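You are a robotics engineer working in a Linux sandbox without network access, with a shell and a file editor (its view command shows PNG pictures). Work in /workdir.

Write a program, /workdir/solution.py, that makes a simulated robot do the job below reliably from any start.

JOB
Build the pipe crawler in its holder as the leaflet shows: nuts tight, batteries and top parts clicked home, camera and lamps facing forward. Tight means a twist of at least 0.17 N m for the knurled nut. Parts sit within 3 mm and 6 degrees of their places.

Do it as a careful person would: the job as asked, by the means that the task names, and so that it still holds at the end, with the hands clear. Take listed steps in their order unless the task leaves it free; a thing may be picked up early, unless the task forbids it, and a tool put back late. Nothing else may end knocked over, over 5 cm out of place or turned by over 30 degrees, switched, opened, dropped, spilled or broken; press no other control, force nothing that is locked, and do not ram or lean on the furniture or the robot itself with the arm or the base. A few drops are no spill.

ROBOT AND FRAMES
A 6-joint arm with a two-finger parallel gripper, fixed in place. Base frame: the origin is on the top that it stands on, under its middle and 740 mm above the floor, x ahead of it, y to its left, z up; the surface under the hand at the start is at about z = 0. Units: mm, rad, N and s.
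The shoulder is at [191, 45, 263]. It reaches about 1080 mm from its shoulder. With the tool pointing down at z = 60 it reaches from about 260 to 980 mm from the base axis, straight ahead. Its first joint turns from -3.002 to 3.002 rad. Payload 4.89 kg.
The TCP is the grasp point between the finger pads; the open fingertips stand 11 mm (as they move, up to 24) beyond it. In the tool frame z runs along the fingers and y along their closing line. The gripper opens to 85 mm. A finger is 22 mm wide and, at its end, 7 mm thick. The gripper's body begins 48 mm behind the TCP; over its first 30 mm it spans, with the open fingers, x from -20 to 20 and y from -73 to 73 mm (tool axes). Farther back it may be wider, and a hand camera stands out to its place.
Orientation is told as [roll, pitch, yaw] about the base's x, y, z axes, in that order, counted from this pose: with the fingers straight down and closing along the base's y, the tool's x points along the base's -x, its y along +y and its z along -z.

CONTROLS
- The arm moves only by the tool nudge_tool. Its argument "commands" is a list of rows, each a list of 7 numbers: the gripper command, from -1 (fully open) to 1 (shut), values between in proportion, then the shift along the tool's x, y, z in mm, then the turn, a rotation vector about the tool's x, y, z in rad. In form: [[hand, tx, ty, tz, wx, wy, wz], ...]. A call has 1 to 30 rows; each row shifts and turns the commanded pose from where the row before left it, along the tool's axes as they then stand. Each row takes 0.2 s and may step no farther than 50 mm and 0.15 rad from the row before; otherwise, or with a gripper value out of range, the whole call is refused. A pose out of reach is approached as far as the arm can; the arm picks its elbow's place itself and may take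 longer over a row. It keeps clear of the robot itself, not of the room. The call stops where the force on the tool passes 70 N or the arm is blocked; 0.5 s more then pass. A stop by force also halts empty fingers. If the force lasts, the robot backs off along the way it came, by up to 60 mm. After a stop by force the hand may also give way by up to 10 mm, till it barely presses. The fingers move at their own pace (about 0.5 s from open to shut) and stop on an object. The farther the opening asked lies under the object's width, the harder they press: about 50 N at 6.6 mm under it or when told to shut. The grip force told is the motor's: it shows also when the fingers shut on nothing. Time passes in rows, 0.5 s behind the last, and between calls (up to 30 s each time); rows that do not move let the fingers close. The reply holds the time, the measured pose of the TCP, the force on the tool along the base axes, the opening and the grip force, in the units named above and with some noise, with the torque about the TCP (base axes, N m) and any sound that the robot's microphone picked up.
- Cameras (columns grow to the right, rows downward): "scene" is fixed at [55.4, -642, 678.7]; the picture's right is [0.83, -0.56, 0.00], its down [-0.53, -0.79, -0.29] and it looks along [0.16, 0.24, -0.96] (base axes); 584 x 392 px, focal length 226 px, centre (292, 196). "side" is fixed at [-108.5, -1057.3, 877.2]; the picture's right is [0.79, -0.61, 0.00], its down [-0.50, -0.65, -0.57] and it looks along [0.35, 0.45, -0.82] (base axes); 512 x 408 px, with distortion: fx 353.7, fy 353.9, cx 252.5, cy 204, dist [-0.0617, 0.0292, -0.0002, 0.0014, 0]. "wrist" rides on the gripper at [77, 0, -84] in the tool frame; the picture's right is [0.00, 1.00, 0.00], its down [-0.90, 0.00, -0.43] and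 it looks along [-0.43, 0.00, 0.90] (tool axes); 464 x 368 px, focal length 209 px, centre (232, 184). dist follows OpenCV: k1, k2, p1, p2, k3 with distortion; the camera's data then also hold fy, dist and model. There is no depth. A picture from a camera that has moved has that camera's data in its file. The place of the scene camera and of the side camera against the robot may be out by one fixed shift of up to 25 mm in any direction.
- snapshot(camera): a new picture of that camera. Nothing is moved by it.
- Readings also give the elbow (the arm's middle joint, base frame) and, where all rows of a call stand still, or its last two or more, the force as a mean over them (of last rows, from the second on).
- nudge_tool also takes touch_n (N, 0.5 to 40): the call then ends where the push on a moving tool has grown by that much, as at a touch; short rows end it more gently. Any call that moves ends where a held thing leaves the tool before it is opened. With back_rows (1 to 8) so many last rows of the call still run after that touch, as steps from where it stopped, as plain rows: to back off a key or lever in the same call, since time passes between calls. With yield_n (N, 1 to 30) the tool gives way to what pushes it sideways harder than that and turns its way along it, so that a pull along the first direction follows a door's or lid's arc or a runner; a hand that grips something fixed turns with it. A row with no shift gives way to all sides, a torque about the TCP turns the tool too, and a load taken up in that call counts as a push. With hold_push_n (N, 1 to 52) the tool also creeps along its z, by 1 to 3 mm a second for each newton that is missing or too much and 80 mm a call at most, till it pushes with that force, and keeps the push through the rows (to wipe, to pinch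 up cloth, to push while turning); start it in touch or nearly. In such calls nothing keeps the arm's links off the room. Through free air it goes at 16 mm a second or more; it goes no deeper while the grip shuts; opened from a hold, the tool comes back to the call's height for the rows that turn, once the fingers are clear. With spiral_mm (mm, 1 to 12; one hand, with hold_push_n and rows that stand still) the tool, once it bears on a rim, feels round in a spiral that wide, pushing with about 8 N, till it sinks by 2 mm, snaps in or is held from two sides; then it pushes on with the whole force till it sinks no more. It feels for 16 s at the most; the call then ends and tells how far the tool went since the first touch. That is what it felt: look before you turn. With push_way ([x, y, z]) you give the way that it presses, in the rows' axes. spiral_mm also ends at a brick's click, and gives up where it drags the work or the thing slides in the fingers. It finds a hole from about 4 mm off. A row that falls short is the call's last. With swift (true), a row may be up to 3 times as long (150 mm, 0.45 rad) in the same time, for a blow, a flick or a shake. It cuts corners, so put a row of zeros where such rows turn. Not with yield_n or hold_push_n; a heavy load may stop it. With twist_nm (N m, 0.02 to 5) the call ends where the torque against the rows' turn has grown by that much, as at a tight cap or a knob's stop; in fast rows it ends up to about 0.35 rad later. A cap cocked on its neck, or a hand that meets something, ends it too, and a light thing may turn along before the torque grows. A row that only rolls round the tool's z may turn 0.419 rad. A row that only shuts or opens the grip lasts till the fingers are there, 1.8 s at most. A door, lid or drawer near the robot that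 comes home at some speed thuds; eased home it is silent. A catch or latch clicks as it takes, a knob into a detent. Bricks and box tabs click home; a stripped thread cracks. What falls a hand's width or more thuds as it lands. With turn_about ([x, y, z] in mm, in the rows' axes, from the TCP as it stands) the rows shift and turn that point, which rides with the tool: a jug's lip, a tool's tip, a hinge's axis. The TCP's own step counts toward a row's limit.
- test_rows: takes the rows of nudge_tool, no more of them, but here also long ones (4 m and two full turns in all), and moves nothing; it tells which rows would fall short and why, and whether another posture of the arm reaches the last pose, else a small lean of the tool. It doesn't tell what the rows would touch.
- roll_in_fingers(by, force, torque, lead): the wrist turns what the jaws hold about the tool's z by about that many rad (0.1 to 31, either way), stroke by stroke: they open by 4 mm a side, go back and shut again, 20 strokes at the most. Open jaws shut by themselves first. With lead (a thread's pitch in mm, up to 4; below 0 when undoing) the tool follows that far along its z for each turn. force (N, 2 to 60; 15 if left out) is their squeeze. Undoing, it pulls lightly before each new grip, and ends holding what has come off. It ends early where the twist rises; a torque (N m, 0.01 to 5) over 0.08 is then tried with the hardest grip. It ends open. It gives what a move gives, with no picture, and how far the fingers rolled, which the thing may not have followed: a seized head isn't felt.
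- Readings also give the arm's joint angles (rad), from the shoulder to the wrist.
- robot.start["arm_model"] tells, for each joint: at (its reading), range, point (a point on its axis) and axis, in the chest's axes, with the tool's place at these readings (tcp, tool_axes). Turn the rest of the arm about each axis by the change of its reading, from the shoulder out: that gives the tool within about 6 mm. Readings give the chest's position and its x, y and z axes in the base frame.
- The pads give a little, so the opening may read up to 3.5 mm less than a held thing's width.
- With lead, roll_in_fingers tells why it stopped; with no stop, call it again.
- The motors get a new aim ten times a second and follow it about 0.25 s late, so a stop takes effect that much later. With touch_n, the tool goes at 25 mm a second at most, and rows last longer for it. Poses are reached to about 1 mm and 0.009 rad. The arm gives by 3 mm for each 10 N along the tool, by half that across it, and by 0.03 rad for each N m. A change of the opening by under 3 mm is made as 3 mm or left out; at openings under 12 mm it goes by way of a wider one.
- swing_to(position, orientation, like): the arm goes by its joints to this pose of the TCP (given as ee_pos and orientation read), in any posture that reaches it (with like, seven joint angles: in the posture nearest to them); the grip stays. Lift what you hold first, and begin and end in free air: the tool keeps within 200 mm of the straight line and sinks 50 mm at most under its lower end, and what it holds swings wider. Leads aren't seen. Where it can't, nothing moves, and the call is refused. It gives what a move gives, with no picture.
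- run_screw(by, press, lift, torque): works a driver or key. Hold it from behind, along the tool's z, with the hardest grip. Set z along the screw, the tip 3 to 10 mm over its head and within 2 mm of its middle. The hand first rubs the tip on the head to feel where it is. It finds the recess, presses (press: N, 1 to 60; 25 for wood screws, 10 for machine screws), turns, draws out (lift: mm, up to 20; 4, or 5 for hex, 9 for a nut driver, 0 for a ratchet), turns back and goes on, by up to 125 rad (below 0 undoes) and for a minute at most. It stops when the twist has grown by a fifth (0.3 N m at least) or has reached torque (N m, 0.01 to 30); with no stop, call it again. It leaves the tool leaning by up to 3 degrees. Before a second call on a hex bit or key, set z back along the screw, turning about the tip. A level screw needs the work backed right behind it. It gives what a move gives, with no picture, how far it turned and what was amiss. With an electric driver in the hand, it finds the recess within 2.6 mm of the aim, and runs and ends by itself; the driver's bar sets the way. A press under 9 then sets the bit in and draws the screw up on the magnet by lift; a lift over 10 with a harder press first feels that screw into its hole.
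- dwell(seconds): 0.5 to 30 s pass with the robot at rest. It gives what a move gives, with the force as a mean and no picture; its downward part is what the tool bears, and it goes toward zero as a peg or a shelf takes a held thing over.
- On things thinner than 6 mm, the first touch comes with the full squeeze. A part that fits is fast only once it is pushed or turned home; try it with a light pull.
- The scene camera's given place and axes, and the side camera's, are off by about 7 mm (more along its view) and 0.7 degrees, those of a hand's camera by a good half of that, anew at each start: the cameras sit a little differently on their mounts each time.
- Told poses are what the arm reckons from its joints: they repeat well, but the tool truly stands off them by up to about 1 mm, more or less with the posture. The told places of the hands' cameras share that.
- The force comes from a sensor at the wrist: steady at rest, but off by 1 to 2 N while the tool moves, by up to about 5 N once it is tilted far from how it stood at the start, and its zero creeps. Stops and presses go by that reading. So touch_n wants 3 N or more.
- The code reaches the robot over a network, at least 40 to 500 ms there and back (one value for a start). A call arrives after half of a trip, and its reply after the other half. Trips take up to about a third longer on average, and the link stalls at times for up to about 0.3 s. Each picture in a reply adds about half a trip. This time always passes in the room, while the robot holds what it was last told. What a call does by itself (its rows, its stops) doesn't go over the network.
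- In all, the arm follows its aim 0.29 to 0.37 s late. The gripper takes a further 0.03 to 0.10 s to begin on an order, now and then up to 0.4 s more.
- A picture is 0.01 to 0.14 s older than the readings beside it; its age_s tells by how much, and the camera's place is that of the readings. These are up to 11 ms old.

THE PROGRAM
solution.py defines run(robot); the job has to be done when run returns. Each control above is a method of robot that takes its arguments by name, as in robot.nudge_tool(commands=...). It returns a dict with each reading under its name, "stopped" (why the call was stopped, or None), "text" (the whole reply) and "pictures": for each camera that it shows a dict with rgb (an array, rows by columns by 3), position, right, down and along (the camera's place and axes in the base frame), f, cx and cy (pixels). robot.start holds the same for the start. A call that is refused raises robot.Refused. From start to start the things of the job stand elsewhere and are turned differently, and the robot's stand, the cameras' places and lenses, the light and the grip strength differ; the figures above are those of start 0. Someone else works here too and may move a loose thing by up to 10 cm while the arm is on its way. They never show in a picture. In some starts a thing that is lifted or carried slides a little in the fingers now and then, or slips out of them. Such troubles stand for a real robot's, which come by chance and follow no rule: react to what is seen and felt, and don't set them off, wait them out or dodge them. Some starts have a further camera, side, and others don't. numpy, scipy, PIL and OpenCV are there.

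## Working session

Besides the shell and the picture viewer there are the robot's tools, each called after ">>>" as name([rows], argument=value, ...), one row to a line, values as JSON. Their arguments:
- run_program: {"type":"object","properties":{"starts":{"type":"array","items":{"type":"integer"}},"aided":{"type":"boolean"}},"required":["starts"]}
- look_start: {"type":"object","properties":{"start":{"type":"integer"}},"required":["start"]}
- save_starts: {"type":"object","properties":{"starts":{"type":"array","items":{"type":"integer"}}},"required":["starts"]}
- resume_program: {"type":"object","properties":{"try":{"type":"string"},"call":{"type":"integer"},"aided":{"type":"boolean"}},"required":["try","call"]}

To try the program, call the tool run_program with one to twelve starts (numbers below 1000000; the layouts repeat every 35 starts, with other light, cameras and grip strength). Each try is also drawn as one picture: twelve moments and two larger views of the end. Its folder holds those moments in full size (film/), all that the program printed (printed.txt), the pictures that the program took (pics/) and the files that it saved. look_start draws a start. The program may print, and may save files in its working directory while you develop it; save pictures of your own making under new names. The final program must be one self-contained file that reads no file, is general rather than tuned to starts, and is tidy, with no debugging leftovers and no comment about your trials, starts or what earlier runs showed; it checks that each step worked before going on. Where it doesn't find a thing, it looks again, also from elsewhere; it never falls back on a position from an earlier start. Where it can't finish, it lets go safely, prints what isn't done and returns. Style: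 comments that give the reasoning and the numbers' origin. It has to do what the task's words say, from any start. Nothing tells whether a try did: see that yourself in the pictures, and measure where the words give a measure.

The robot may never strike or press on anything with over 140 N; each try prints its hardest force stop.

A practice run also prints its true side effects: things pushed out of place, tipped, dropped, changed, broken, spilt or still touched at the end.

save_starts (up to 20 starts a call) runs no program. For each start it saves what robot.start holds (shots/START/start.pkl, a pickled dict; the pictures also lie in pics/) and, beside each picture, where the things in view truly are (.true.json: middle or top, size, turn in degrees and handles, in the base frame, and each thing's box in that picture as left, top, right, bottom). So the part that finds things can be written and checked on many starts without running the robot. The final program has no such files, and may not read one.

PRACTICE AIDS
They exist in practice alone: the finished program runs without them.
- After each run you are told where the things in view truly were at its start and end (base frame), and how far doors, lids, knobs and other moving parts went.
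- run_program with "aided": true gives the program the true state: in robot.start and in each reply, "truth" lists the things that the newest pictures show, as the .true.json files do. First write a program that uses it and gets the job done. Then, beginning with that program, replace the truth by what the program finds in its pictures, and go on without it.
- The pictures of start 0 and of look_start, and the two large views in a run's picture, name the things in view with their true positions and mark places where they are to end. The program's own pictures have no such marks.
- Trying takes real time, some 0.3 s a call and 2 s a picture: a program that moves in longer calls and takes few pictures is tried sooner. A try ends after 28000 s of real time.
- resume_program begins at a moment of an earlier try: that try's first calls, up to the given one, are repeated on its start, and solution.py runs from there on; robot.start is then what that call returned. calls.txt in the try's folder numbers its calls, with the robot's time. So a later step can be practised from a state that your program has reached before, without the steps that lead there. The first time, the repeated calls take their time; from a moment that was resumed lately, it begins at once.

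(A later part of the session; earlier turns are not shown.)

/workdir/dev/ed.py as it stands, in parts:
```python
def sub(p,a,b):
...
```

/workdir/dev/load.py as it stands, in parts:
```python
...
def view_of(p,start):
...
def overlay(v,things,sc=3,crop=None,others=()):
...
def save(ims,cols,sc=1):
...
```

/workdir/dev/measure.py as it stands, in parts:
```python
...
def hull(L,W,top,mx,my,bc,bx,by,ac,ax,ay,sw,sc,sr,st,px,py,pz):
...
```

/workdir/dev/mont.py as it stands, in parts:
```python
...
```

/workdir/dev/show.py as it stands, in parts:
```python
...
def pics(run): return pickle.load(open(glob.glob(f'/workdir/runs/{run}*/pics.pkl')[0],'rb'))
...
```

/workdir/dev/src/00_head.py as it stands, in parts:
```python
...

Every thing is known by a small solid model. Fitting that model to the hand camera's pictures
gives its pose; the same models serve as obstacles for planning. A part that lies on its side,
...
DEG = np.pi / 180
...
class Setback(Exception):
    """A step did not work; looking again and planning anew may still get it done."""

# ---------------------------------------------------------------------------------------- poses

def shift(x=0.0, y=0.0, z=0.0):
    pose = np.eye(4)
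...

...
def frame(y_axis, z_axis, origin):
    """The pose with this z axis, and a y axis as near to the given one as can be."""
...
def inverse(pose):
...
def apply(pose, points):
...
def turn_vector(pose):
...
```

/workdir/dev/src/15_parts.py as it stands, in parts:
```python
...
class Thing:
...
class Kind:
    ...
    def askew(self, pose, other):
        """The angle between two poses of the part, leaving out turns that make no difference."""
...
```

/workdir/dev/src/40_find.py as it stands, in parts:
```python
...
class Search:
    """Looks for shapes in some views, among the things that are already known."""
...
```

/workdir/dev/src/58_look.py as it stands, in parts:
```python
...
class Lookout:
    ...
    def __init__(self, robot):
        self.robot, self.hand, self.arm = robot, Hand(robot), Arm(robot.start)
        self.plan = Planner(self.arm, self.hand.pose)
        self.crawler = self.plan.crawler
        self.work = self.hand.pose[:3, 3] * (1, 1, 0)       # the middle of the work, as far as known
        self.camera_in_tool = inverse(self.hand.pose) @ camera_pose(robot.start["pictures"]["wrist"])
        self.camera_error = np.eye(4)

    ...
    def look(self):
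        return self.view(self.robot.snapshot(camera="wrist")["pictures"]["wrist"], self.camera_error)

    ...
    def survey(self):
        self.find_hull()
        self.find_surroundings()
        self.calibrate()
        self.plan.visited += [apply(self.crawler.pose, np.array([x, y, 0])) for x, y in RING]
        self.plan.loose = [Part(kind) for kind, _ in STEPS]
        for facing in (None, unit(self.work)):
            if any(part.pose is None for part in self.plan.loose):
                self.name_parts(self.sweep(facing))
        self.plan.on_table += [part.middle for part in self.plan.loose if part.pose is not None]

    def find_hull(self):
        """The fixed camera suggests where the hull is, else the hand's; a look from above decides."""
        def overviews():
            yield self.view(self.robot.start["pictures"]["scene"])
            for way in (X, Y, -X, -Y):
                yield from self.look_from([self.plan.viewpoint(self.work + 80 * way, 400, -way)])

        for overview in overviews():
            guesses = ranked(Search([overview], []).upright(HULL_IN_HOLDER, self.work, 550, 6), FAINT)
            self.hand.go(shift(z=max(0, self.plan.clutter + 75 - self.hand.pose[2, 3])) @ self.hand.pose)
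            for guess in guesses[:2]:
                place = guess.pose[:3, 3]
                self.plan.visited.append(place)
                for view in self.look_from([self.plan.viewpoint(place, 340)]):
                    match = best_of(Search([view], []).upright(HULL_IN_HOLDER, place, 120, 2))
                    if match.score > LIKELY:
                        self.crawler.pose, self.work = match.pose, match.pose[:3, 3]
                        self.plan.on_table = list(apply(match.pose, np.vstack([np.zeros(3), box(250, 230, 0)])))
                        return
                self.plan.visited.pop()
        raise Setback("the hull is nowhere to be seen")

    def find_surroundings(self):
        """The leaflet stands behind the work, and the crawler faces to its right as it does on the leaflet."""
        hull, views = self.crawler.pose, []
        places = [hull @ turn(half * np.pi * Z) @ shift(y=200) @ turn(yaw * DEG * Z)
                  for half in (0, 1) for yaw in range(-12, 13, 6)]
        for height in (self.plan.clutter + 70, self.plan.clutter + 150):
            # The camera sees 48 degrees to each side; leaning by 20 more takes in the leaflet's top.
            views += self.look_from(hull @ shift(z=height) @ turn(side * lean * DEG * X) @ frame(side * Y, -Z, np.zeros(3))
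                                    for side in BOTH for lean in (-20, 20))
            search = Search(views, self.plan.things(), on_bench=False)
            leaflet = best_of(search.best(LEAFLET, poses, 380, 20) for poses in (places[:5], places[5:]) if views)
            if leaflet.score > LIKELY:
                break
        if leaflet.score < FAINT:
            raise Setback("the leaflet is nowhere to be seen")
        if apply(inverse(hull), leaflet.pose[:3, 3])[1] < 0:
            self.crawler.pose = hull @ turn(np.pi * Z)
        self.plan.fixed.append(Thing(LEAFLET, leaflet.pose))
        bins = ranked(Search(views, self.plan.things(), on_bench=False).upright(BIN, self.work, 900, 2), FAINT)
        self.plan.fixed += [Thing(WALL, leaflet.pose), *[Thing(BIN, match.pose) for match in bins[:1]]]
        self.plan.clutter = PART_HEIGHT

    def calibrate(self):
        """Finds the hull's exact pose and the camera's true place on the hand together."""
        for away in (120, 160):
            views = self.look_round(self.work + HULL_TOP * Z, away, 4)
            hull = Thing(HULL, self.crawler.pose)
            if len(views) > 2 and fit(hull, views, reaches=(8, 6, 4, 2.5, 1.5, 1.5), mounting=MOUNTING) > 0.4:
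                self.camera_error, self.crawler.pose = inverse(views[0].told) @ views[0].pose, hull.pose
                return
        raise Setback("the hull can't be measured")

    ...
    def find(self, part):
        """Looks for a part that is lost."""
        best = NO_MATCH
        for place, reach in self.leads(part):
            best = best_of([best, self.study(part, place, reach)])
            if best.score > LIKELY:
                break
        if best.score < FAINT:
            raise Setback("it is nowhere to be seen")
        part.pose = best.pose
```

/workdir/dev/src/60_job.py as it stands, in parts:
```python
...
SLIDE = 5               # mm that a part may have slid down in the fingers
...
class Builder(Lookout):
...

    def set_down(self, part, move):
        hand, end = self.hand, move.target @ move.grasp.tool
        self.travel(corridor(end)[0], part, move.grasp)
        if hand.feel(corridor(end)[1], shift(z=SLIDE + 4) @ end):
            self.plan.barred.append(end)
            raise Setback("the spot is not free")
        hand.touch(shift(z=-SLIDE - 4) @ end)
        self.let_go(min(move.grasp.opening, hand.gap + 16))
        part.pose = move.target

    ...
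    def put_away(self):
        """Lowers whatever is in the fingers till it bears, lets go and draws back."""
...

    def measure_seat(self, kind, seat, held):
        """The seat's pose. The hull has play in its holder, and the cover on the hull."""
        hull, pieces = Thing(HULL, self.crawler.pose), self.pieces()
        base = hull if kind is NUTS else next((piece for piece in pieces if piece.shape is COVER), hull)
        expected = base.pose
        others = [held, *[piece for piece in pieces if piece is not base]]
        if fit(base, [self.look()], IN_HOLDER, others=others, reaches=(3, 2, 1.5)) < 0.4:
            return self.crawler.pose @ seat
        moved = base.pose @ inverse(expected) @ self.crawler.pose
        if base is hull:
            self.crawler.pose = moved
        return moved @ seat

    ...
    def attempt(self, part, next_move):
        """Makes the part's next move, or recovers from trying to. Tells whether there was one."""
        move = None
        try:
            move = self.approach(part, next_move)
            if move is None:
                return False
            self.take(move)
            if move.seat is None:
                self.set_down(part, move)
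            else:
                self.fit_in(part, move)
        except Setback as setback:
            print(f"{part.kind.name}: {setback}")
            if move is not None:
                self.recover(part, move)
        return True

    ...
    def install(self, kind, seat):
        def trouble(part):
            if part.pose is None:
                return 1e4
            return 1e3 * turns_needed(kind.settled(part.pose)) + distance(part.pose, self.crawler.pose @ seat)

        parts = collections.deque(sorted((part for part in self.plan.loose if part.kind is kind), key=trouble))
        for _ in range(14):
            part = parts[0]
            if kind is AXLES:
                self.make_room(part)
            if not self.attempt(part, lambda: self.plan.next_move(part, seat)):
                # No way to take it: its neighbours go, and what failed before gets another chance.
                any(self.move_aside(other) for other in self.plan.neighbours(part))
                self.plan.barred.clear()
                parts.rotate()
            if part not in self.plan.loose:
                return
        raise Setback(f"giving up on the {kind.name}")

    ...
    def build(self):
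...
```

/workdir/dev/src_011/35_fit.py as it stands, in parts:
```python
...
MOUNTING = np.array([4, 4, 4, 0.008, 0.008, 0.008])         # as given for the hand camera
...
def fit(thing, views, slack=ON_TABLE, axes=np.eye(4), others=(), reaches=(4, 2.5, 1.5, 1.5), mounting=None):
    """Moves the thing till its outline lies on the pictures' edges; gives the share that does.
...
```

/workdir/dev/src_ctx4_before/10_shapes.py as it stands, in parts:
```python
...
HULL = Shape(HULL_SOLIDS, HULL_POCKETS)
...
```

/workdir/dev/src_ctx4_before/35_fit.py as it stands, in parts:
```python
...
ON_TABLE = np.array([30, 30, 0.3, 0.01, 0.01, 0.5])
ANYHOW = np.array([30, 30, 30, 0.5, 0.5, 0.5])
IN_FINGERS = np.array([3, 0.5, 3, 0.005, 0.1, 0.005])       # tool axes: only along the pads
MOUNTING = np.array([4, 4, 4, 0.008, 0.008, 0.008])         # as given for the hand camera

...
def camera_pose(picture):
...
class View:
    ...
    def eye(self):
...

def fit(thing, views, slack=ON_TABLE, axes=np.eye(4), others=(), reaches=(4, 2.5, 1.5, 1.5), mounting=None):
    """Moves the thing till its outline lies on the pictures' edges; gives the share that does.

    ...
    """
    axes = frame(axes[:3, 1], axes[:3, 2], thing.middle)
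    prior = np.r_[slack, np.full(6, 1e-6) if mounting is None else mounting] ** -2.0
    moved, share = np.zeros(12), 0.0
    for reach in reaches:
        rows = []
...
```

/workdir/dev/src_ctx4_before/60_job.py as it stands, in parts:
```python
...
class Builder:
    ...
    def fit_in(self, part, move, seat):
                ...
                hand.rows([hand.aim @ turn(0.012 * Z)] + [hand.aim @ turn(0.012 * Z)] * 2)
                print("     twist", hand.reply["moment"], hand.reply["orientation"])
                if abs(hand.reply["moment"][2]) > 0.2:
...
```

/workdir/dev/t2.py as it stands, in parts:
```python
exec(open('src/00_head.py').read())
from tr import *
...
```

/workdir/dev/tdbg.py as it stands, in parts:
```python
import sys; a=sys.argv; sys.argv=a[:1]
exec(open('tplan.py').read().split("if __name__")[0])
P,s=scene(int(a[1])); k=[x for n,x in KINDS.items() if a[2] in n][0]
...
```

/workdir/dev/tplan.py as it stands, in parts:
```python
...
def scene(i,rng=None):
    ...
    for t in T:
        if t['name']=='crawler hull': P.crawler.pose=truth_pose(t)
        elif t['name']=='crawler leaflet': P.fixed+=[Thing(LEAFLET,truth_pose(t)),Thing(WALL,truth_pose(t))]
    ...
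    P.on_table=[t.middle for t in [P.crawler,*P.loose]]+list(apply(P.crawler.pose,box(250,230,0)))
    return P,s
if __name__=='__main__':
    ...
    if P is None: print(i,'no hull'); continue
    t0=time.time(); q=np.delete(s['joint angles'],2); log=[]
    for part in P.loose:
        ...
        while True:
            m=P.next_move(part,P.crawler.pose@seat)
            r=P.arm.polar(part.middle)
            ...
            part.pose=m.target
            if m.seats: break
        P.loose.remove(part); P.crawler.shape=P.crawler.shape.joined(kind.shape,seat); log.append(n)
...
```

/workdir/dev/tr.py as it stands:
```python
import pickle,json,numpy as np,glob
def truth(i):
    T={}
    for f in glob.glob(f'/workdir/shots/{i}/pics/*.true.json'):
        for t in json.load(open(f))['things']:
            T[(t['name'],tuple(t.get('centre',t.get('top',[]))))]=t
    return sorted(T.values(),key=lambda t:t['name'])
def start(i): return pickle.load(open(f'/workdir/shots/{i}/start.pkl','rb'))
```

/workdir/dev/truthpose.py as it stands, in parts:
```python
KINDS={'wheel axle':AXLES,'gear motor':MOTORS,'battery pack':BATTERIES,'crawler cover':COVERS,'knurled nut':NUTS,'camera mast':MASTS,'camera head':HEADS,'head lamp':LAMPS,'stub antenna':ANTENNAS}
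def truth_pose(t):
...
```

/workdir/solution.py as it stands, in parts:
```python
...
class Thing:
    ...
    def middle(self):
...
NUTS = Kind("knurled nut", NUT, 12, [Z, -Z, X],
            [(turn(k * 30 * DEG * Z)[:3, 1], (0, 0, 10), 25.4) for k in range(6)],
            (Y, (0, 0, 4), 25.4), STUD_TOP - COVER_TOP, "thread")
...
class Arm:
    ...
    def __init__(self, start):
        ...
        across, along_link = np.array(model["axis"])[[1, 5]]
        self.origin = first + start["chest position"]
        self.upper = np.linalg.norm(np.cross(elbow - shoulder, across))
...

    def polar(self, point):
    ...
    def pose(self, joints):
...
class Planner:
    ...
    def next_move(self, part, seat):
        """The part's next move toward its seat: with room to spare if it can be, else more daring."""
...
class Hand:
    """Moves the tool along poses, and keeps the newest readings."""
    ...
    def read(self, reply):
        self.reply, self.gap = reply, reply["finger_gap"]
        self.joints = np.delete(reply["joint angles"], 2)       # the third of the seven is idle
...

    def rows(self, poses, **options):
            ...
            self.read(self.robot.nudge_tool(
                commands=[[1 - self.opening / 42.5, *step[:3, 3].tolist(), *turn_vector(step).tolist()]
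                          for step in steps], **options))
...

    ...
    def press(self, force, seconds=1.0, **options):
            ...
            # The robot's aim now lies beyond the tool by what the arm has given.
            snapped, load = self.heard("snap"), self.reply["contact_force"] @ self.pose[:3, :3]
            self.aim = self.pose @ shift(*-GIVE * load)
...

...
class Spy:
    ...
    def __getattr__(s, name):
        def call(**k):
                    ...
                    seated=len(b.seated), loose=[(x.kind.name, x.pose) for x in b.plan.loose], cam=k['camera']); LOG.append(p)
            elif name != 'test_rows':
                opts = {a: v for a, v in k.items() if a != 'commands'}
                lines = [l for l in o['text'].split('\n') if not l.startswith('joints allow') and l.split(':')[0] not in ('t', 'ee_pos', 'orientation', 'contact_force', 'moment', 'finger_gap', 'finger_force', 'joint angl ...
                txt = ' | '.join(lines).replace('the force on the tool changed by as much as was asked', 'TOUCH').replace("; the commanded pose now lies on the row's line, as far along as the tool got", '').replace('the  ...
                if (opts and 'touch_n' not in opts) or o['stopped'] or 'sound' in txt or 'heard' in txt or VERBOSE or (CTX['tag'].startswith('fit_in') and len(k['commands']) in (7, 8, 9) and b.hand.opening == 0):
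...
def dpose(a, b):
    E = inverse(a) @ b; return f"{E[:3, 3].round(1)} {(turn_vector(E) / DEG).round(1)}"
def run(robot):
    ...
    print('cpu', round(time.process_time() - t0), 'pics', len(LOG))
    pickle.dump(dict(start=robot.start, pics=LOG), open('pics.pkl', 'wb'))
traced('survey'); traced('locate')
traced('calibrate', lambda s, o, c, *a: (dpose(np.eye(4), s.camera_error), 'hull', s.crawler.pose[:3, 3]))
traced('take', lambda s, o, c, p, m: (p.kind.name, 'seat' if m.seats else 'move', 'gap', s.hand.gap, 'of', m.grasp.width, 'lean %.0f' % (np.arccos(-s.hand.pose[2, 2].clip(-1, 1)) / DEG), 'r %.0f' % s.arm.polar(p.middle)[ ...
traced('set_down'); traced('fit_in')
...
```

```bash
cd /workdir/dev; cat > /tmp/e.py <<'EOF'
from ed import *
sub('src/58_look.py','''        self.camera_in_tool = inverse(self.hand.pose) @ camera_pose(robot.start["pictures"]["wrist"])
''','')
sub('src/00_head.py','''

# ---------------------------------------------------------------------------------------- poses''','''

class Impasse(Exception):
    """The job can't be finished."""


# ---------------------------------------------------------------------------------------- poses''')
sub('src/58_look.py','raise Setback("it is nowhere to be seen")','raise Impasse(f"the {part.kind.name} is nowhere to be seen")')
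sub('src/58_look.py','raise Setback("the hull is nowhere','raise Impasse("the hull is nowhere')
sub('src/58_look.py','raise Setback("the leaflet is nowhere','raise Impasse("the leaflet is nowhere')
sub('src/58_look.py','''raise Setback("the hull can't''','''raise Impasse("the hull can't''')
sub('src/60_job.py','raise Setback(f"giving up','raise Impasse(f"giving up')
sub('src/60_job.py','''    except Setback as setback:
        builder.put_away()
        print(f"{setback}; not''','''    except (Setback, Impasse) as reason:
        builder.put_away()
        print(f"{reason}; not''')
sub('src/35_fit.py','''IN_FINGERS = np.array([3, 0.5, 3, 0.005, 0.1, 0.005])       # tool axes: only along the pads
''','')
sub('src/35_fit.py','''slack=ON_TABLE, axes=np.eye(4), others''','''slack=ON_TABLE, others''')
sub('src/35_fit.py','''    axes = frame(axes[:3, 1], axes[:3, 2], thing.middle)
''','''    axes = shift(*thing.middle)
''')
sub('tplan.py','P.next_move(part,P.crawler.pose@seat)','P.next_move(part,seat)')
sub('tplan.py','if m.seats: break','if m.seat is not None: break')
sub('tplan.py','    return P,s','    P.clutter=55\n    return P,s')
EOF
PYTHONPATH=. python3 /tmp/e.py
cat > spy.py <<'EOF'


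# ======================= dev only
import pickle, time, traceback
np.set_printoptions(suppress=True, precision=2, linewidth=200)
LOG = []; CTX = {'b': None, 'tag': [], 'last': None, 'seen': []}
TXT = 300
def terr(kind, pose, T=None):
    T = T or CTX['last']
    if pose is None: return 'None'
    m = apply(pose, kind.shape.middle)
    ts = [t for t in T or [] if KINDS.get(t['name']) is kind]
    if not ts: return f'at {m.round()} up {pose[2, :3].round(2)}'
    t = min(ts, key=lambda t: np.linalg.norm(t['centre'] - m)); d = m - t['centre']; tilt = np.arccos(pose[2, 2].clip(-1, 1)) / DEG
    a = kind.askew(pose, truth_pose(t)) / DEG if kind is not NUTS else tilt - t['tilt']
    return f"err {d.round(1)} {a:.0f}deg tilt {tilt:.0f}/{t['tilt']} z {t['centre'][2]:.0f}" + ' !!' * bool(np.linalg.norm(d) > 3.5)
class Spy:
    def __init__(s, r): s.r = r; s.start = r.start; s.Refused = r.Refused; s.n = 0
    def __getattr__(s, name):
        def call(**k):
            o = getattr(s.r, name)(**k); s.n += 1; b = CTX['b']; tag = '/'.join(CTX['tag'])
            if name == 'snapshot':
                CTX['last'] = o.get('truth'); CTX['seen'] += o.get('truth') or []
                p = dict(o['pictures'][k['camera']]); p.update(name=tag, n=s.n, gap=b.hand.gap, ee=b.hand.pose, truth=o.get('truth'), err=b.camera_error, crawler=b.crawler.pose,
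                    seated=len(b.fitted), loose=[(x.kind.name, x.pose) for x in b.plan.loose], fixed=[x.pose for x in b.plan.fixed], cam=k['camera']); LOG.append(p)
            elif name != 'test_rows':
                opts = {a[:6]: v for a, v in k.items() if a != 'commands'}
                lines = [l for l in o['text'].split('\n') if not l.startswith('joints allow') and l.split(':')[0] not in ('t', 'ee_pos', 'orientation', 'contact_force', 'moment', 'finger_gap', 'finger_force', 'joint angles', 'elbow', 'chest position', 'chest axes', 'mean force', 'truth')]
                txt = ' | '.join(lines).replace('the force on the tool changed by as much as was asked', 'TOUCH').replace("; the commanded pose now lies on the row's line, as far along as the tool got", '').replace('; the commanded pose is now the measured one', '').replace('it sank and bears again, or is held from two sides', 'SANK').replace('the tool went since the first touch', 'went')
                quiet = 'set_down' in tag and 'TOUCH' in txt and k.get('touch_n') == 4 and 'heard' not in txt
                if not quiet and ((opts and 'touch_n' not in k) or o['stopped'] or 'heard' in txt):
                    e = CTX.get('end'); d = (np.array(o['ee_pos']) - e[:3, 3]) if e is not None else np.full(3, 99)
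                    print(f"   #{s.n} {name[:4]} {opts} d={(d if abs(d).max() < 60 else np.array(o['ee_pos'])).round(1)} F={o['contact_force']} gap={o['finger_gap']} {txt[:TXT]}".replace("'", ''))
            return o
        return call
def say(*a): b = CTX['b']; print(f"#{b.robot.n} t={b.hand.reply['t']:.0f}", *a)
def traced(name, show=None, cls=None):
    cls = cls or Builder; old = getattr(cls, name)
    def new(self, *a, **k):
        CTX['tag'].append(name + ''.join(' ' + x.kind.name for x in a if isinstance(x, Part))); before = CTX['b'].crawler.pose; t0 = time.process_time()
        try: out = old(self, *a, **k)
        finally: CTX['tag'].pop()
        if show: say(name, *show(self, out, before, *a), f'cpu {time.process_time() - t0:.0f}' * (time.process_time() - t0 > 3))
        return out
    setattr(cls, name, new)
def dpose(a, b):
    E = inverse(a) @ b; return f"{E[:3, 3].round(1)} {(turn_vector(E) / DEG).round(1)}"
def run(robot, inner=run):
    t0 = time.process_time(); init = Builder.__init__
    def hooked(self, r): CTX['b'] = self; init(self, r)
    Builder.__init__ = hooked
    try: inner(Spy(robot))
    except Exception: print(traceback.format_exc()[-1500:])
    print('cpu', round(time.process_time() - t0), 'pics', len(LOG))
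    pickle.dump(dict(start=robot.start, pics=LOG), open('pics.pkl', 'wb'))
_best = Search.best
def _logged(self, shape, *a, **k):
    m = _best(self, shape, *a, **k); CTX.setdefault('scores', []).append(m); return m
Search.best = _logged
def scores(n): out = [round(float(m.score), 2) for m in CTX.get('scores', [])[-n:]]; CTX['scores'] = []; return out
def hull_err(s):
    t = [t for t in CTX['seen'] if t['name'] == 'crawler hull']
    return dpose(truth_pose(t[-1]), s.crawler.pose) if t else s.crawler.pose[:3, 3]
traced('find_hull', lambda s, o, c: (scores(9), hull_err(s)))
traced('find_surroundings', lambda s, o, c: (scores(9), [apply(inverse(s.crawler.pose), t.pose[:3, 3])[:2].round() for t in s.plan.fixed[1:]]))
traced('calibrate', lambda s, o, c, *a: (dpose(np.eye(4), s.camera_error), 'hull', hull_err(s)))
def _named(s, o, c, v):
    sc = {m.pose.tobytes(): m.score for m in CTX['scores'] if m.pose is not None}; CTX['scores'] = []
    errs = [(p, terr(p.kind, p.pose, CTX['seen'])) for p in s.plan.loose]
    return len(v), *[f"{p.kind.name.split()[-1]} {sc.get(p.pose.tobytes(), 0) if p.pose is not None else 0:.2f}" + f' ({e})' * ('!!' in e or e == 'None') for p, e in errs]
traced('name_parts', _named)
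traced('locate', lambda s, o, c, p, l: (p.kind.name, scores(2), o, terr(p.kind, p.pose)))
traced('study', lambda s, o, c, p, place, r: (p.kind.name, place.round(), scores(5), terr(p.kind, o.pose)))
traced('find', lambda s, o, c, p: (p.kind.name, terr(p.kind, p.pose), p.middle.round()))
traced('take', lambda s, o, c, m: ('move' if m.seat is None else 'seat', 'LODGED' * m.lodged, 'gap', s.hand.gap, 'of', m.grasp.width, 'lean %.0f' % (np.arccos(-s.hand.pose[2, 2].clip(-1, 1)) / DEG), 'r %.0f' % s.arm.polar(m.source[:3, 3])[0], 'DARING' * s.plan.daring))
traced('set_down'); traced('fit_in'); traced('inspect'); traced('recover', lambda *a: ())
traced('measure_seat', lambda s, o, c, k, seat, *a: (dpose(c @ seat, o),))
def _seat(s, o, c, k, pose, views, others):
    m = CTX['scores'][-1]; return k.name, len(views), scores(1), o, dpose(pose, m.pose) if m.pose is not None else '', terr(k, pose)
traced('in_seat', _seat)
_touch = Hand.touch
def _touch2(self, pose):
    CTX['end'] = shift(z=2 if any('fit_in' in t for t in CTX['tag']) else SLIDE + 4) @ pose; return _touch(self, pose)
Hand.touch = _touch2
EOF
cat > surveyonly.py <<'EOF'
Builder.build = lambda self: self.survey()
EOF
cat > build.sh <<'EOF'
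#!/bin/bash
# build.sh final | dev [extra files]
cd /workdir/dev
mode=$1; shift
case $mode in
 final) cat src/*.py > ../solution.py;;
 dev) cat src/*.py truthpose.py spy.py "$@" > ../solution.py;;
esac
python3 -c "exec(open('/workdir/solution.py').read())" && wc -l ../solution.py
EOF
./build.sh dev surveyonly.py; OMP_NUM_THREADS=1 timeout 500 python3 tplan.py "range(35)" | cut -c1-200
```

```text
1790 ../solution.py
0 7.1s 1213211133322 []
1 4.9s 1112311132323 []
2 no hull
3 5.6s 1113311123322 ['aside wheel axle True']
4 11.7s 1113321133232 []
5 no hull
6 8.8s 1213311232323 []
7 no hull
8 no hull
9 no hull
10 7.5s 1113211223322 []
11 6.4s 1112211123322 ['ROUTE head lamp']
12 5.8s 1212212133323 ['daring head lamp']
13 6.6s 1112211223222 []
14 6.7s 1222311122232 ['aside battery pack True']
15 9.8s 1213311122323 []
16 no hull
17 no hull
18 8.1s 1212312132322 ['aside knurled nut True']
19 no hull
20 8.4s 1112221133223 ['aside gear motor True', 'aside wheel axle True']
21 5.7s 1113311122322 []
22 6.1s 1112211133332 ['aside battery pack True']
23 6.2s 1112211133233 ['eff head lamp 3.6 r=400']
24 no hull
25 6.1s 1113312222323 []
26 6.6s 1112211122323 []
27 4.0s 1112222222322 []
28 6.0s 1212211123332 []
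29 no hull
30 no hull
31 no hull
32 6.2s 1113211133322 []
33 7.6s 1122311232222 []
34 11.0s 1213212133322 []
```

>>> run_program(starts=[101,102,103,104,105,106], aided=true)

```text
start 101: the program ran to its end; ended at 110 s after 47 calls; force stops 0; side effects: none; picture: runs/013_start101/film.png
truly, at the start (base frame, mm): wheel axle middle [445.0, -331.0, 33.0], turned 45.0 degrees; wheel axle middle [149.0, -325.0, 33.0], turned -59.0 degrees; gear motor middle [348.0, -296.0, 19.0], turned -30.0 degrees; crawler cover middle [782.0, -516.0, 18.0], turned 77.0 degrees; battery pack middle [602.0, -467.0, 12.0], turned 60.0 degrees; knurled nut middle [498.0, -668.0, 8.0], turned -25.0 degrees; battery pack middle [249.0, -578.0, 12.0], turned 143.0 degrees; knurled nut middle [548.0, -425.0, 8.0], turned 83.0 degrees; camera mast middle [390.0, -572.0, 12.0], turned 86.0 degrees; camera head middle [355.0, -511.0, 17.0], turned -57.0 degrees; head lamp middle [444.0, -871.0, 10.0], turned -158.0 degrees; head lamp middle [713.0, -690.0, 10.0], turned -135.0 degrees; stub antenna middle [553.0, -755.0, 8.0], turned 175.0 degrees; crawler hull middle [417.0, -459.0, 52.0], turned -45.0 degrees; crawler leaflet middle [502.0, -148.0, 133.0], turned -44.0 degrees
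truly, at the end (base frame, mm): wheel axle middle [445.0, -331.0, 33.0], turned 45.0 degrees; wheel axle middle [149.0, -325.0, 33.0], turned -59.0 degrees; gear motor middle [348.0, -296.0, 19.0], turned -30.0 degrees; crawler cover middle [782.0, -516.0, 18.0], turned 77.0 degrees; battery pack middle [602.0, -467.0, 12.0], turned 60.0 degrees; knurled nut middle [498.0, -668.0, 8.0], turned -25.0 degrees; battery pack middle [249.0, -578.0, 12.0], turned 143.0 degrees; knurled nut middle [548.0, -425.0, 8.0], turned 83.0 degrees; camera mast middle [390.0, -572.0, 12.0], turned 86.0 degrees; camera head middle [355.0, -511.0, 17.0], turned -57.0 degrees; head lamp middle [444.0, -871.0, 10.0], turned -158.0 degrees; head lamp middle [713.0, -690.0, 10.0], turned -135.0 degrees; stub antenna middle [553.0, -755.0, 8.0], turned 175.0 degrees; crawler hull middle [417.0, -459.0, 52.0], turned -45.0 degrees; crawler leaflet middle [502.0, -148.0, 133.0], turned -44.0 degrees
#3 t=6 find_hull [0.62, 0.25, 0.23, 0.0, 0.24, 0.75] [ 1.7  0.2 -0. ] [  0.1   0.1 179.8] 
#11 t=20 find_surroundings [0.27, 0.56, 0.67] [array([-158.,  186.]), array([-158.,  186.]), array([555., 316.])] 
#19 t=37 calibrate [-0.4  0.3 -2. ] [0.1 0.  0. ] hull [ 1.4 -0.7 -0. ] [-0.1 -0.  -0.3] 
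#33 t=59 name_parts 7 axle 0.57 axle 0.00 (None) motor 0.62 pack 0.74 pack 0.72 cover 0.79 nut 0.69 nut 0.69 mast 0.62 head 0.66 antenna 0.72 lamp 0.67 lamp 0.64 cpu 27
#47 t=110 name_parts 7 axle 0.00 axle 0.71 motor 0.00 pack 0.00 pack 0.00 cover 0.00 nut 0.00 nut 0.00 mast 0.00 head 0.00 antenna 0.00 lamp 0.00 lamp 0.00 
the crawler is built
cpu 36 pics 23

start 102: the program ran to its end; ended at 59 s after 29 calls; force stops 0; side effects: none; picture: runs/013_start102/film.png
truly, at the start (base frame, mm): wheel axle middle [368.0, -219.0, 33.0], turned 159.0 degrees; wheel axle middle [363.0, -9.0, 33.0], turned -30.0 degrees; gear motor middle [523.0, -30.0, 19.0], turned -60.0 degrees; crawler cover middle [904.0, -312.0, 18.0], turned -40.0 degrees; battery pack middle [479.0, -342.0, 12.0], turned -171.0 degrees; knurled nut middle [495.0, -461.0, 8.0], turned 63.0 degrees; battery pack middle [600.0, -403.0, 12.0], turned 44.0 degrees; knurled nut middle [762.0, -428.0, 8.0], turned -149.0 degrees; camera mast middle [744.0, -297.0, 12.0], turned 126.0 degrees; camera head middle [837.0, -615.0, 16.0], turned -21.0 degrees; head lamp middle [580.0, -556.0, 10.0], turned 138.0 degrees; head lamp middle [756.0, -162.0, 10.0], turned -111.0 degrees; stub antenna middle [738.0, -583.0, 8.0], turned -53.0 degrees
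truly, at the end (base frame, mm): wheel axle middle [368.0, -219.0, 33.0], turned 159.0 degrees; wheel axle middle [363.0, -9.0, 33.0], turned -30.0 degrees; gear motor middle [523.0, -30.0, 19.0], turned -60.0 degrees; crawler cover middle [904.0, -312.0, 18.0], turned -40.0 degrees; battery pack middle [479.0, -342.0, 12.0], turned -171.0 degrees; knurled nut middle [495.0, -461.0, 8.0], turned 63.0 degrees; battery pack middle [600.0, -403.0, 12.0], turned 44.0 degrees; knurled nut middle [762.0, -428.0, 8.0], turned -149.0 degrees; camera mast middle [744.0, -297.0, 12.0], turned 126.0 degrees; camera head middle [837.0, -615.0, 16.0], turned -21.0 degrees; head lamp middle [580.0, -556.0, 10.0], turned 138.0 degrees; head lamp middle [756.0, -162.0, 10.0], turned -111.0 degrees; stub antenna middle [738.0, -583.0, 8.0], turned -53.0 degrees; crawler hull middle [594.0, -283.0, 52.0], turned -45.0 degrees; crawler leaflet middle [662.0, 94.0, 133.0], turned -43.0 degrees
#3 t=6 find_hull [0.72, 0.19, 0.0, 0.16, 0.0, 0.0, 0.72] [ 3.7 -9.5 -0. ] [ -0.2  -0.2 179.7] 
#9 t=17 find_surroundings [0.22, 0.69, 0.56] [array([-219.,  216.]), array([-219.,  216.]), array([538., 312.])] 
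the hull can't be measured; not fitted: wheel axle, wheel axle, gear motor, battery pack, battery pack, cover, knurled nut, knurled nut, camera mast, camera head, antenna, head lamp, head lamp
cpu 5 pics 12

start 103: the program ran to its end; ended at 130 s after 51 calls; force stops 0; side effects: none; picture: runs/013_start103/film.png
truly, at the start (base frame, mm): wheel axle middle [169.0, -366.0, 33.0], turned 161.0 degrees; wheel axle middle [321.0, -474.0, 33.0], turned -159.0 degrees; gear motor middle [268.0, -209.0, 19.0], turned -161.0 degrees; crawler cover middle [785.0, -565.0, 18.0], turned 46.0 degrees; battery pack middle [431.0, -573.0, 12.0], turned 135.0 degrees; knurled nut middle [516.0, -750.0, 8.0], turned -111.0 degrees; battery pack middle [458.0, -189.0, 12.0], turned -146.0 degrees; knurled nut middle [552.0, -525.0, 8.0], turned 135.0 degrees; camera mast middle [807.0, -711.0, 12.0], turned -57.0 degrees; camera head middle [694.0, -418.0, 16.0], turned 98.0 degrees; head lamp middle [412.0, -701.0, 10.0], turned -153.0 degrees; head lamp middle [596.0, -330.0, 10.0], turned 71.0 degrees; stub antenna middle [633.0, -469.0, 8.0], turned 37.0 degrees
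truly, at the end (base frame, mm): wheel axle middle [169.0, -366.0, 33.0], turned 161.0 degrees; wheel axle middle [321.0, -474.0, 33.0], turned -159.0 degrees; gear motor middle [268.0, -209.0, 19.0], turned -161.0 degrees; crawler cover middle [785.0, -565.0, 18.0], turned 46.0 degrees; battery pack middle [431.0, -573.0, 12.0], turned 135.0 degrees; knurled nut middle [516.0, -750.0, 8.0], turned -111.0 degrees; battery pack middle [458.0, -189.0, 12.0], turned -146.0 degrees; knurled nut middle [552.0, -525.0, 8.0], turned 135.0 degrees; camera mast middle [807.0, -711.0, 12.0], turned -57.0 degrees; camera head middle [694.0, -418.0, 16.0], turned 98.0 degrees; head lamp middle [412.0, -701.0, 10.0], turned -153.0 degrees; head lamp middle [596.0, -330.0, 10.0], turned 71.0 degrees; stub antenna middle [633.0, -469.0, 8.0], turned 37.0 degrees; crawler hull middle [488.0, -389.0, 52.0], turned -45.0 degrees; crawler leaflet middle [549.0, -38.0, 133.0], turned -47.0 degrees
#3 t=6 find_hull [0.8, 0.16, 0.31, 0.3, 0.1, 0.13, 0.78] [-3.2 -3.2 -0.1] [   0.    -0.  -179.4] 
#9 t=18 find_surroundings [0.36, 0.66, 0.61] [array([-205.,  202.]), array([-205.,  202.]), array([546., 319.])] 
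#17 t=35 calibrate [ 3.4  1.7 -4.8] [-0.1  0.  -0.1] hull [-1.7  0.1 -0.1] [0.1 0.  0.6] 
#33 t=60 name_parts 8 axle 0.73 axle 0.66 motor 0.64 pack 0.69 pack 0.67 cover 0.76 nut 0.70 nut 0.69 mast 0.00 (None) head 0.68 (err [-1.3  4.1 -0. ] 1deg tilt 90/90 z 16 !!) antenna 0.68 lamp 0.70 lamp 0.65 cpu 25
#51 t=129 name_parts 8 axle 0.00 axle 0.00 motor 0.00 pack 0.00 pack 0.00 cover 0.00 nut 0.00 nut 0.00 mast 0.53 head 0.00 (err [-1.3  4.1 -0. ] 1deg tilt 90/90 z 16 !!) antenna 0.00 lamp 0.00 lamp 0.00 
the crawler is built
cpu 34 pics 24

start 104: the program ran to its end; ended at 62 s after 32 calls; force stops 0; side effects: none; picture: runs/013_start104/film.png
truly, at the start (base frame, mm): wheel axle middle [499.0, -442.0, 33.0], turned -59.0 degrees; wheel axle middle [248.0, -159.0, 33.0], turned 57.0 degrees; gear motor middle [580.0, -96.0, 19.0], turned 113.0 degrees; crawler cover middle [878.0, -344.0, 18.0], turned -60.0 degrees; battery pack middle [666.0, -145.0, 12.0], turned 25.0 degrees; knurled nut middle [708.0, -658.0, 8.0], turned 31.0 degrees; battery pack middle [419.0, -16.0, 12.0], turned 136.0 degrees; knurled nut middle [685.0, -249.0, 8.0], turned -96.0 degrees; camera mast middle [748.0, -382.0, 12.0], turned -70.0 degrees; camera head middle [700.0, -465.0, 16.0], turned -139.0 degrees; head lamp middle [792.0, -556.0, 10.0], turned 171.0 degrees; head lamp middle [614.0, -441.0, 10.0], turned 96.0 degrees; stub antenna middle [869.0, -652.0, 8.0], turned -19.0 degrees
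truly, at the end (base frame, mm): wheel axle middle [499.0, -442.0, 33.0], turned -59.0 degrees; wheel axle middle [248.0, -159.0, 33.0], turned 57.0 degrees; gear motor middle [580.0, -96.0, 19.0], turned 113.0 degrees; crawler cover middle [878.0, -344.0, 18.0], turned -60.0 degrees; battery pack middle [666.0, -145.0, 12.0], turned 25.0 degrees; knurled nut middle [708.0, -658.0, 8.0], turned 31.0 degrees; battery pack middle [419.0, -16.0, 12.0], turned 136.0 degrees; knurled nut middle [685.0, -249.0, 8.0], turned -96.0 degrees; camera mast middle [748.0, -382.0, 12.0], turned -70.0 degrees; camera head middle [700.0, -465.0, 16.0], turned -139.0 degrees; head lamp middle [792.0, -556.0, 10.0], turned 171.0 degrees; head lamp middle [614.0, -441.0, 10.0], turned 96.0 degrees; stub antenna middle [869.0, -652.0, 8.0], turned -19.0 degrees; crawler hull middle [559.0, -247.0, 52.0], turned -45.0 degrees; crawler leaflet middle [719.0, 11.0, 133.0], turned -42.0 degrees
#3 t=6 find_hull [0.71, 0.0, 0.18, 0.19, 0.19, 0.11, 0.77] [-1.6  0.9 -0. ] [ -0.    0.1 179.8] 
#9 t=19 find_surroundings [0.26, 0.69, 0.69] [array([-67., 201.]), array([-67., 201.]), array([547., 315.])] 
#18 t=40 calibrate [-1.5  2.6 -6.4] [0.1 0.  0. ] hull [-0.6  0.1 -0.1] [ 0.1  0.1 -0.1] 
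#32 t=61 name_parts 7 axle 0.76 axle 0.68 motor 0.77 pack 0.81 pack 0.79 cover 0.85 nut 0.82 nut 0.78 mast 0.66 head 0.77 antenna 0.76 lamp 0.77 lamp 0.73 cpu 28
the crawler is built
cpu 33 pics 15

start 105: the program ran to its end; ended at 70 s after 32 calls; force stops 0; side effects: none; picture: runs/013_start105/film.png
truly, at the start (base frame, mm): wheel axle middle [282.0, -315.0, 33.0], turned -26.0 degrees; wheel axle middle [280.0, -129.0, 33.0], turned -43.0 degrees; gear motor middle [404.0, -204.0, 19.0], turned -112.0 degrees; crawler cover middle [442.0, -757.0, 18.0], turned 70.0 degrees; battery pack middle [162.0, -249.0, 12.0], turned 12.0 degrees; knurled nut middle [256.0, -716.0, 8.0], turned -70.0 degrees; battery pack middle [398.0, -365.0, 12.0], turned -35.0 degrees; knurled nut middle [206.0, -747.0, 8.0], turned 58.0 degrees; camera mast middle [296.0, -809.0, 12.0], turned -97.0 degrees; camera head middle [186.0, -633.0, 16.0], turned 47.0 degrees; head lamp middle [391.0, -500.0, 10.0], turned -178.0 degrees; head lamp middle [376.0, -590.0, 10.0], turned 89.0 degrees; stub antenna middle [80.0, -965.0, 8.0], turned 138.0 degrees
truly, at the end (base frame, mm): wheel axle middle [282.0, -315.0, 33.0], turned -26.0 degrees; wheel axle middle [280.0, -129.0, 33.0], turned -43.0 degrees; gear motor middle [404.0, -204.0, 19.0], turned -112.0 degrees; crawler cover middle [442.0, -757.0, 18.0], turned 70.0 degrees; battery pack middle [162.0, -249.0, 12.0], turned 12.0 degrees; knurled nut middle [256.0, -716.0, 8.0], turned -70.0 degrees; battery pack middle [398.0, -365.0, 12.0], turned -35.0 degrees; knurled nut middle [206.0, -747.0, 8.0], turned 58.0 degrees; camera mast middle [296.0, -809.0, 12.0], turned -97.0 degrees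; camera head middle [186.0, -633.0, 16.0], turned 47.0 degrees; head lamp middle [391.0, -500.0, 10.0], turned -178.0 degrees; head lamp middle [376.0, -590.0, 10.0], turned 89.0 degrees; stub antenna middle [80.0, -965.0, 8.0], turned 138.0 degrees; crawler hull middle [270.0, -520.0, 52.0], turned -90.0 degrees; crawler leaflet middle [565.0, -300.0, 133.0], turned -88.0 degrees
#3 t=8 find_hull [0.66, 0.12, 0.16, 0.0, 0.77] [-4.8  4.9  0. ] [ -0.2  -0.5 179.8] 
#9 t=21 find_surroundings [0.31, 0.7, 0.61] [array([-214.,  205.]), array([-214.,  205.]), array([571., 330.])] 
#18 t=45 calibrate [-1.4  2.5  4.8] [ 0.3 -0.4 -0.2] hull [-1.8 -0.1  0.1] [ 0.3  0.1 -0.3] 
#32 t=70 name_parts 7 axle 0.72 axle 0.71 motor 0.65 pack 0.73 pack 0.72 cover 0.83 nut 0.75 nut 0.71 mast 0.60 head 0.70 antenna 0.71 lamp 0.69 lamp 0.69 cpu 27
the crawler is built
cpu 31 pics 15

start 106: the program ran to its end; ended at 57 s after 32 calls; force stops 0; side effects: none; picture: runs/013_start106/film.png
truly, at the start (base frame, mm): wheel axle middle [473.0, -435.0, 33.0], turned -21.0 degrees; wheel axle middle [454.0, -98.0, 33.0], turned 135.0 degrees; gear motor middle [488.0, -11.0, 19.0], turned -33.0 degrees; crawler cover middle [625.0, -534.0, 18.0], turned -139.0 degrees; battery pack middle [315.0, -80.0, 12.0], turned 158.0 degrees; knurled nut middle [726.0, -530.0, 8.0], turned -65.0 degrees; battery pack middle [473.0, -284.0, 12.0], turned -24.0 degrees; knurled nut middle [759.0, -575.0, 8.0], turned 49.0 degrees; camera mast middle [893.0, -544.0, 12.0], turned -94.0 degrees; camera head middle [778.0, -394.0, 16.0], turned -47.0 degrees; head lamp middle [709.0, -224.0, 10.0], turned -178.0 degrees; head lamp middle [762.0, -670.0, 10.0], turned 75.0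 degrees; stub antenna middle [888.0, -271.0, 8.0], turned 154.0 degrees; crawler leaflet middle [648.0, 34.0, 133.0], turned -45.0 degrees; crawler hull middle [594.0, -283.0, 52.0], turned -45.0 degrees
truly, at the end (base frame, mm): wheel axle middle [473.0, -435.0, 33.0], turned -21.0 degrees; wheel axle middle [454.0, -98.0, 33.0], turned 135.0 degrees; gear motor middle [488.0, -11.0, 19.0], turned -33.0 degrees; crawler cover middle [625.0, -534.0, 18.0], turned -139.0 degrees; battery pack middle [315.0, -80.0, 12.0], turned 158.0 degrees; knurled nut middle [726.0, -530.0, 8.0], turned -65.0 degrees; battery pack middle [473.0, -284.0, 12.0], turned -24.0 degrees; knurled nut middle [759.0, -575.0, 8.0], turned 49.0 degrees; camera mast middle [893.0, -544.0, 12.0], turned -94.0 degrees; camera head middle [778.0, -394.0, 16.0], turned -47.0 degrees; head lamp middle [709.0, -224.0, 10.0], turned -178.0 degrees; head lamp middle [762.0, -670.0, 10.0], turned 75.0 degrees; stub antenna middle [888.0, -271.0, 8.0], turned 154.0 degrees; crawler hull middle [594.0, -283.0, 52.0], turned -45.0 degrees; crawler leaflet middle [648.0, 34.0, 133.0], turned -45.0 degrees
#3 t=6 find_hull [0.68, 0.26, 0.32, 0.22, 0.17, 0.13, 0.65] [ 4.3 -4.1  0. ] [   0.1   -0.  -179.9] 
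#9 t=17 find_surroundings [0.23, 0.68, 0.68] [array([-187.,  169.]), array([-187.,  169.]), array([565., 315.])] 
#18 t=37 calibrate [ 1.7 -2.3  7.1] [0.3 0.4 0.1] hull [0.6 0.2 0.1] [ 0.1  0.1 -0. ] 
#32 t=57 name_parts 7 axle 0.69 axle 0.71 motor 0.64 pack 0.77 pack 0.58 cover 0.84 nut 0.77 nut 0.77 mast 0.64 head 0.76 antenna 0.76 lamp 0.66 lamp 0.66 cpu 28
the crawler is built
cpu 33 pics 15
```

```bash
cd /workdir/dev; cat > /tmp/t.py <<'EOF'
from load import *
D=pics('013_start102'); P=[p for p in D['pics'] if 'calibrate' in p['name']]
T=[t for p in P for t in p['truth'] if t['name']=='crawler hull'][0]
ims=[]
for Q in (P[:4],P[4:]):
    V=[view_of(p,D['start']) for p in Q]; hull=Thing(HULL,Q[0]['crawler'])
    ims+=[overlay(v,[hull],1) for v in V] if not ims else []
    print(fit(hull,V,reaches=(8,6,4,2.5,1.5,1.5),mounting=MOUNTING),(inverse(truth_pose(T))@hull.pose)[:3,3],(inverse(V[0].told)@V[0].pose)[:3,3])
    ims+=[overlay(v,[hull],1) for v in V] if len(ims)==4 else []
save(ims,4)
EOF
OMP_NUM_THREADS=1 PYTHONPATH=. python3 /tmp/t.py
```

```text
Traceback (most recent call last):
  File "/tmp/t.py", line 1, in <module>
    from load import *
  File "/workdir/dev/load.py", line 2, in <module>
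    for f in sorted(glob.glob('/workdir/dev/src/*.py')): exec(compile(open(f).read(),f,'exec'))
                                                         ~~~~^^^^^^^^^^^^^^^^^^^^^^^^^^^^^^^^^^
  File "/workdir/dev/src/00_head.py", line 15, in <module>
    import cv2
ModuleNotFoundError: No module named 'cv2'
```

View /tmp/v.png

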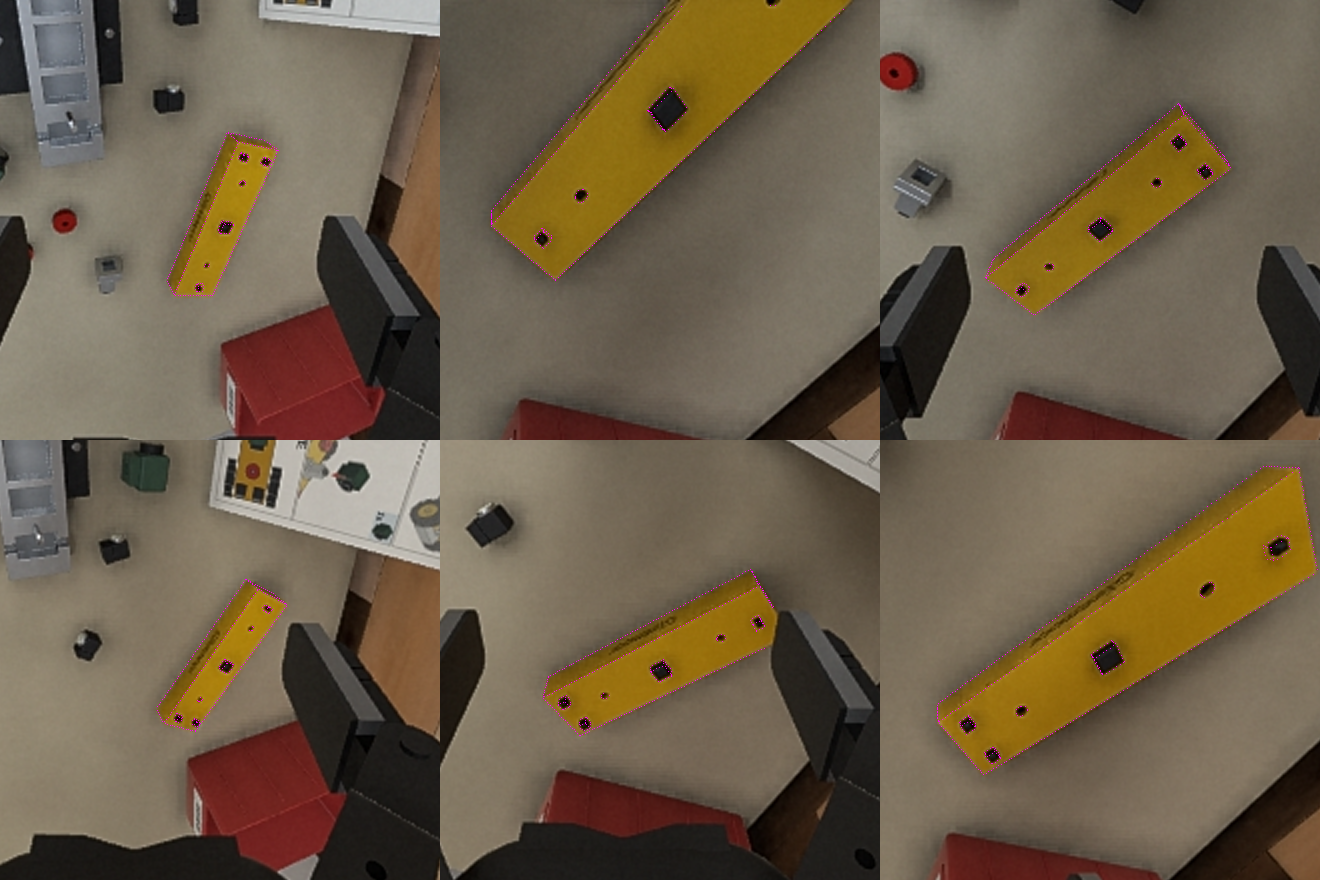

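```bash
cd /workdir/dev; printf '#!/bin/bash\ncd /workdir/dev; rm -f /tmp/v.png; OMP_NUM_THREADS=1 exec python3 - "$@"\n' > py; chmod +x py; ./py < /tmp/t.py
```

```text
0.31614086768386107 [ 0.59 -6.32 -0.06] [ 1.73  2.01 -4.51]
0.2556458061498384 [ 2.58 -5.89 -0.03] [ 1.53 -0.62 -0.77]
```

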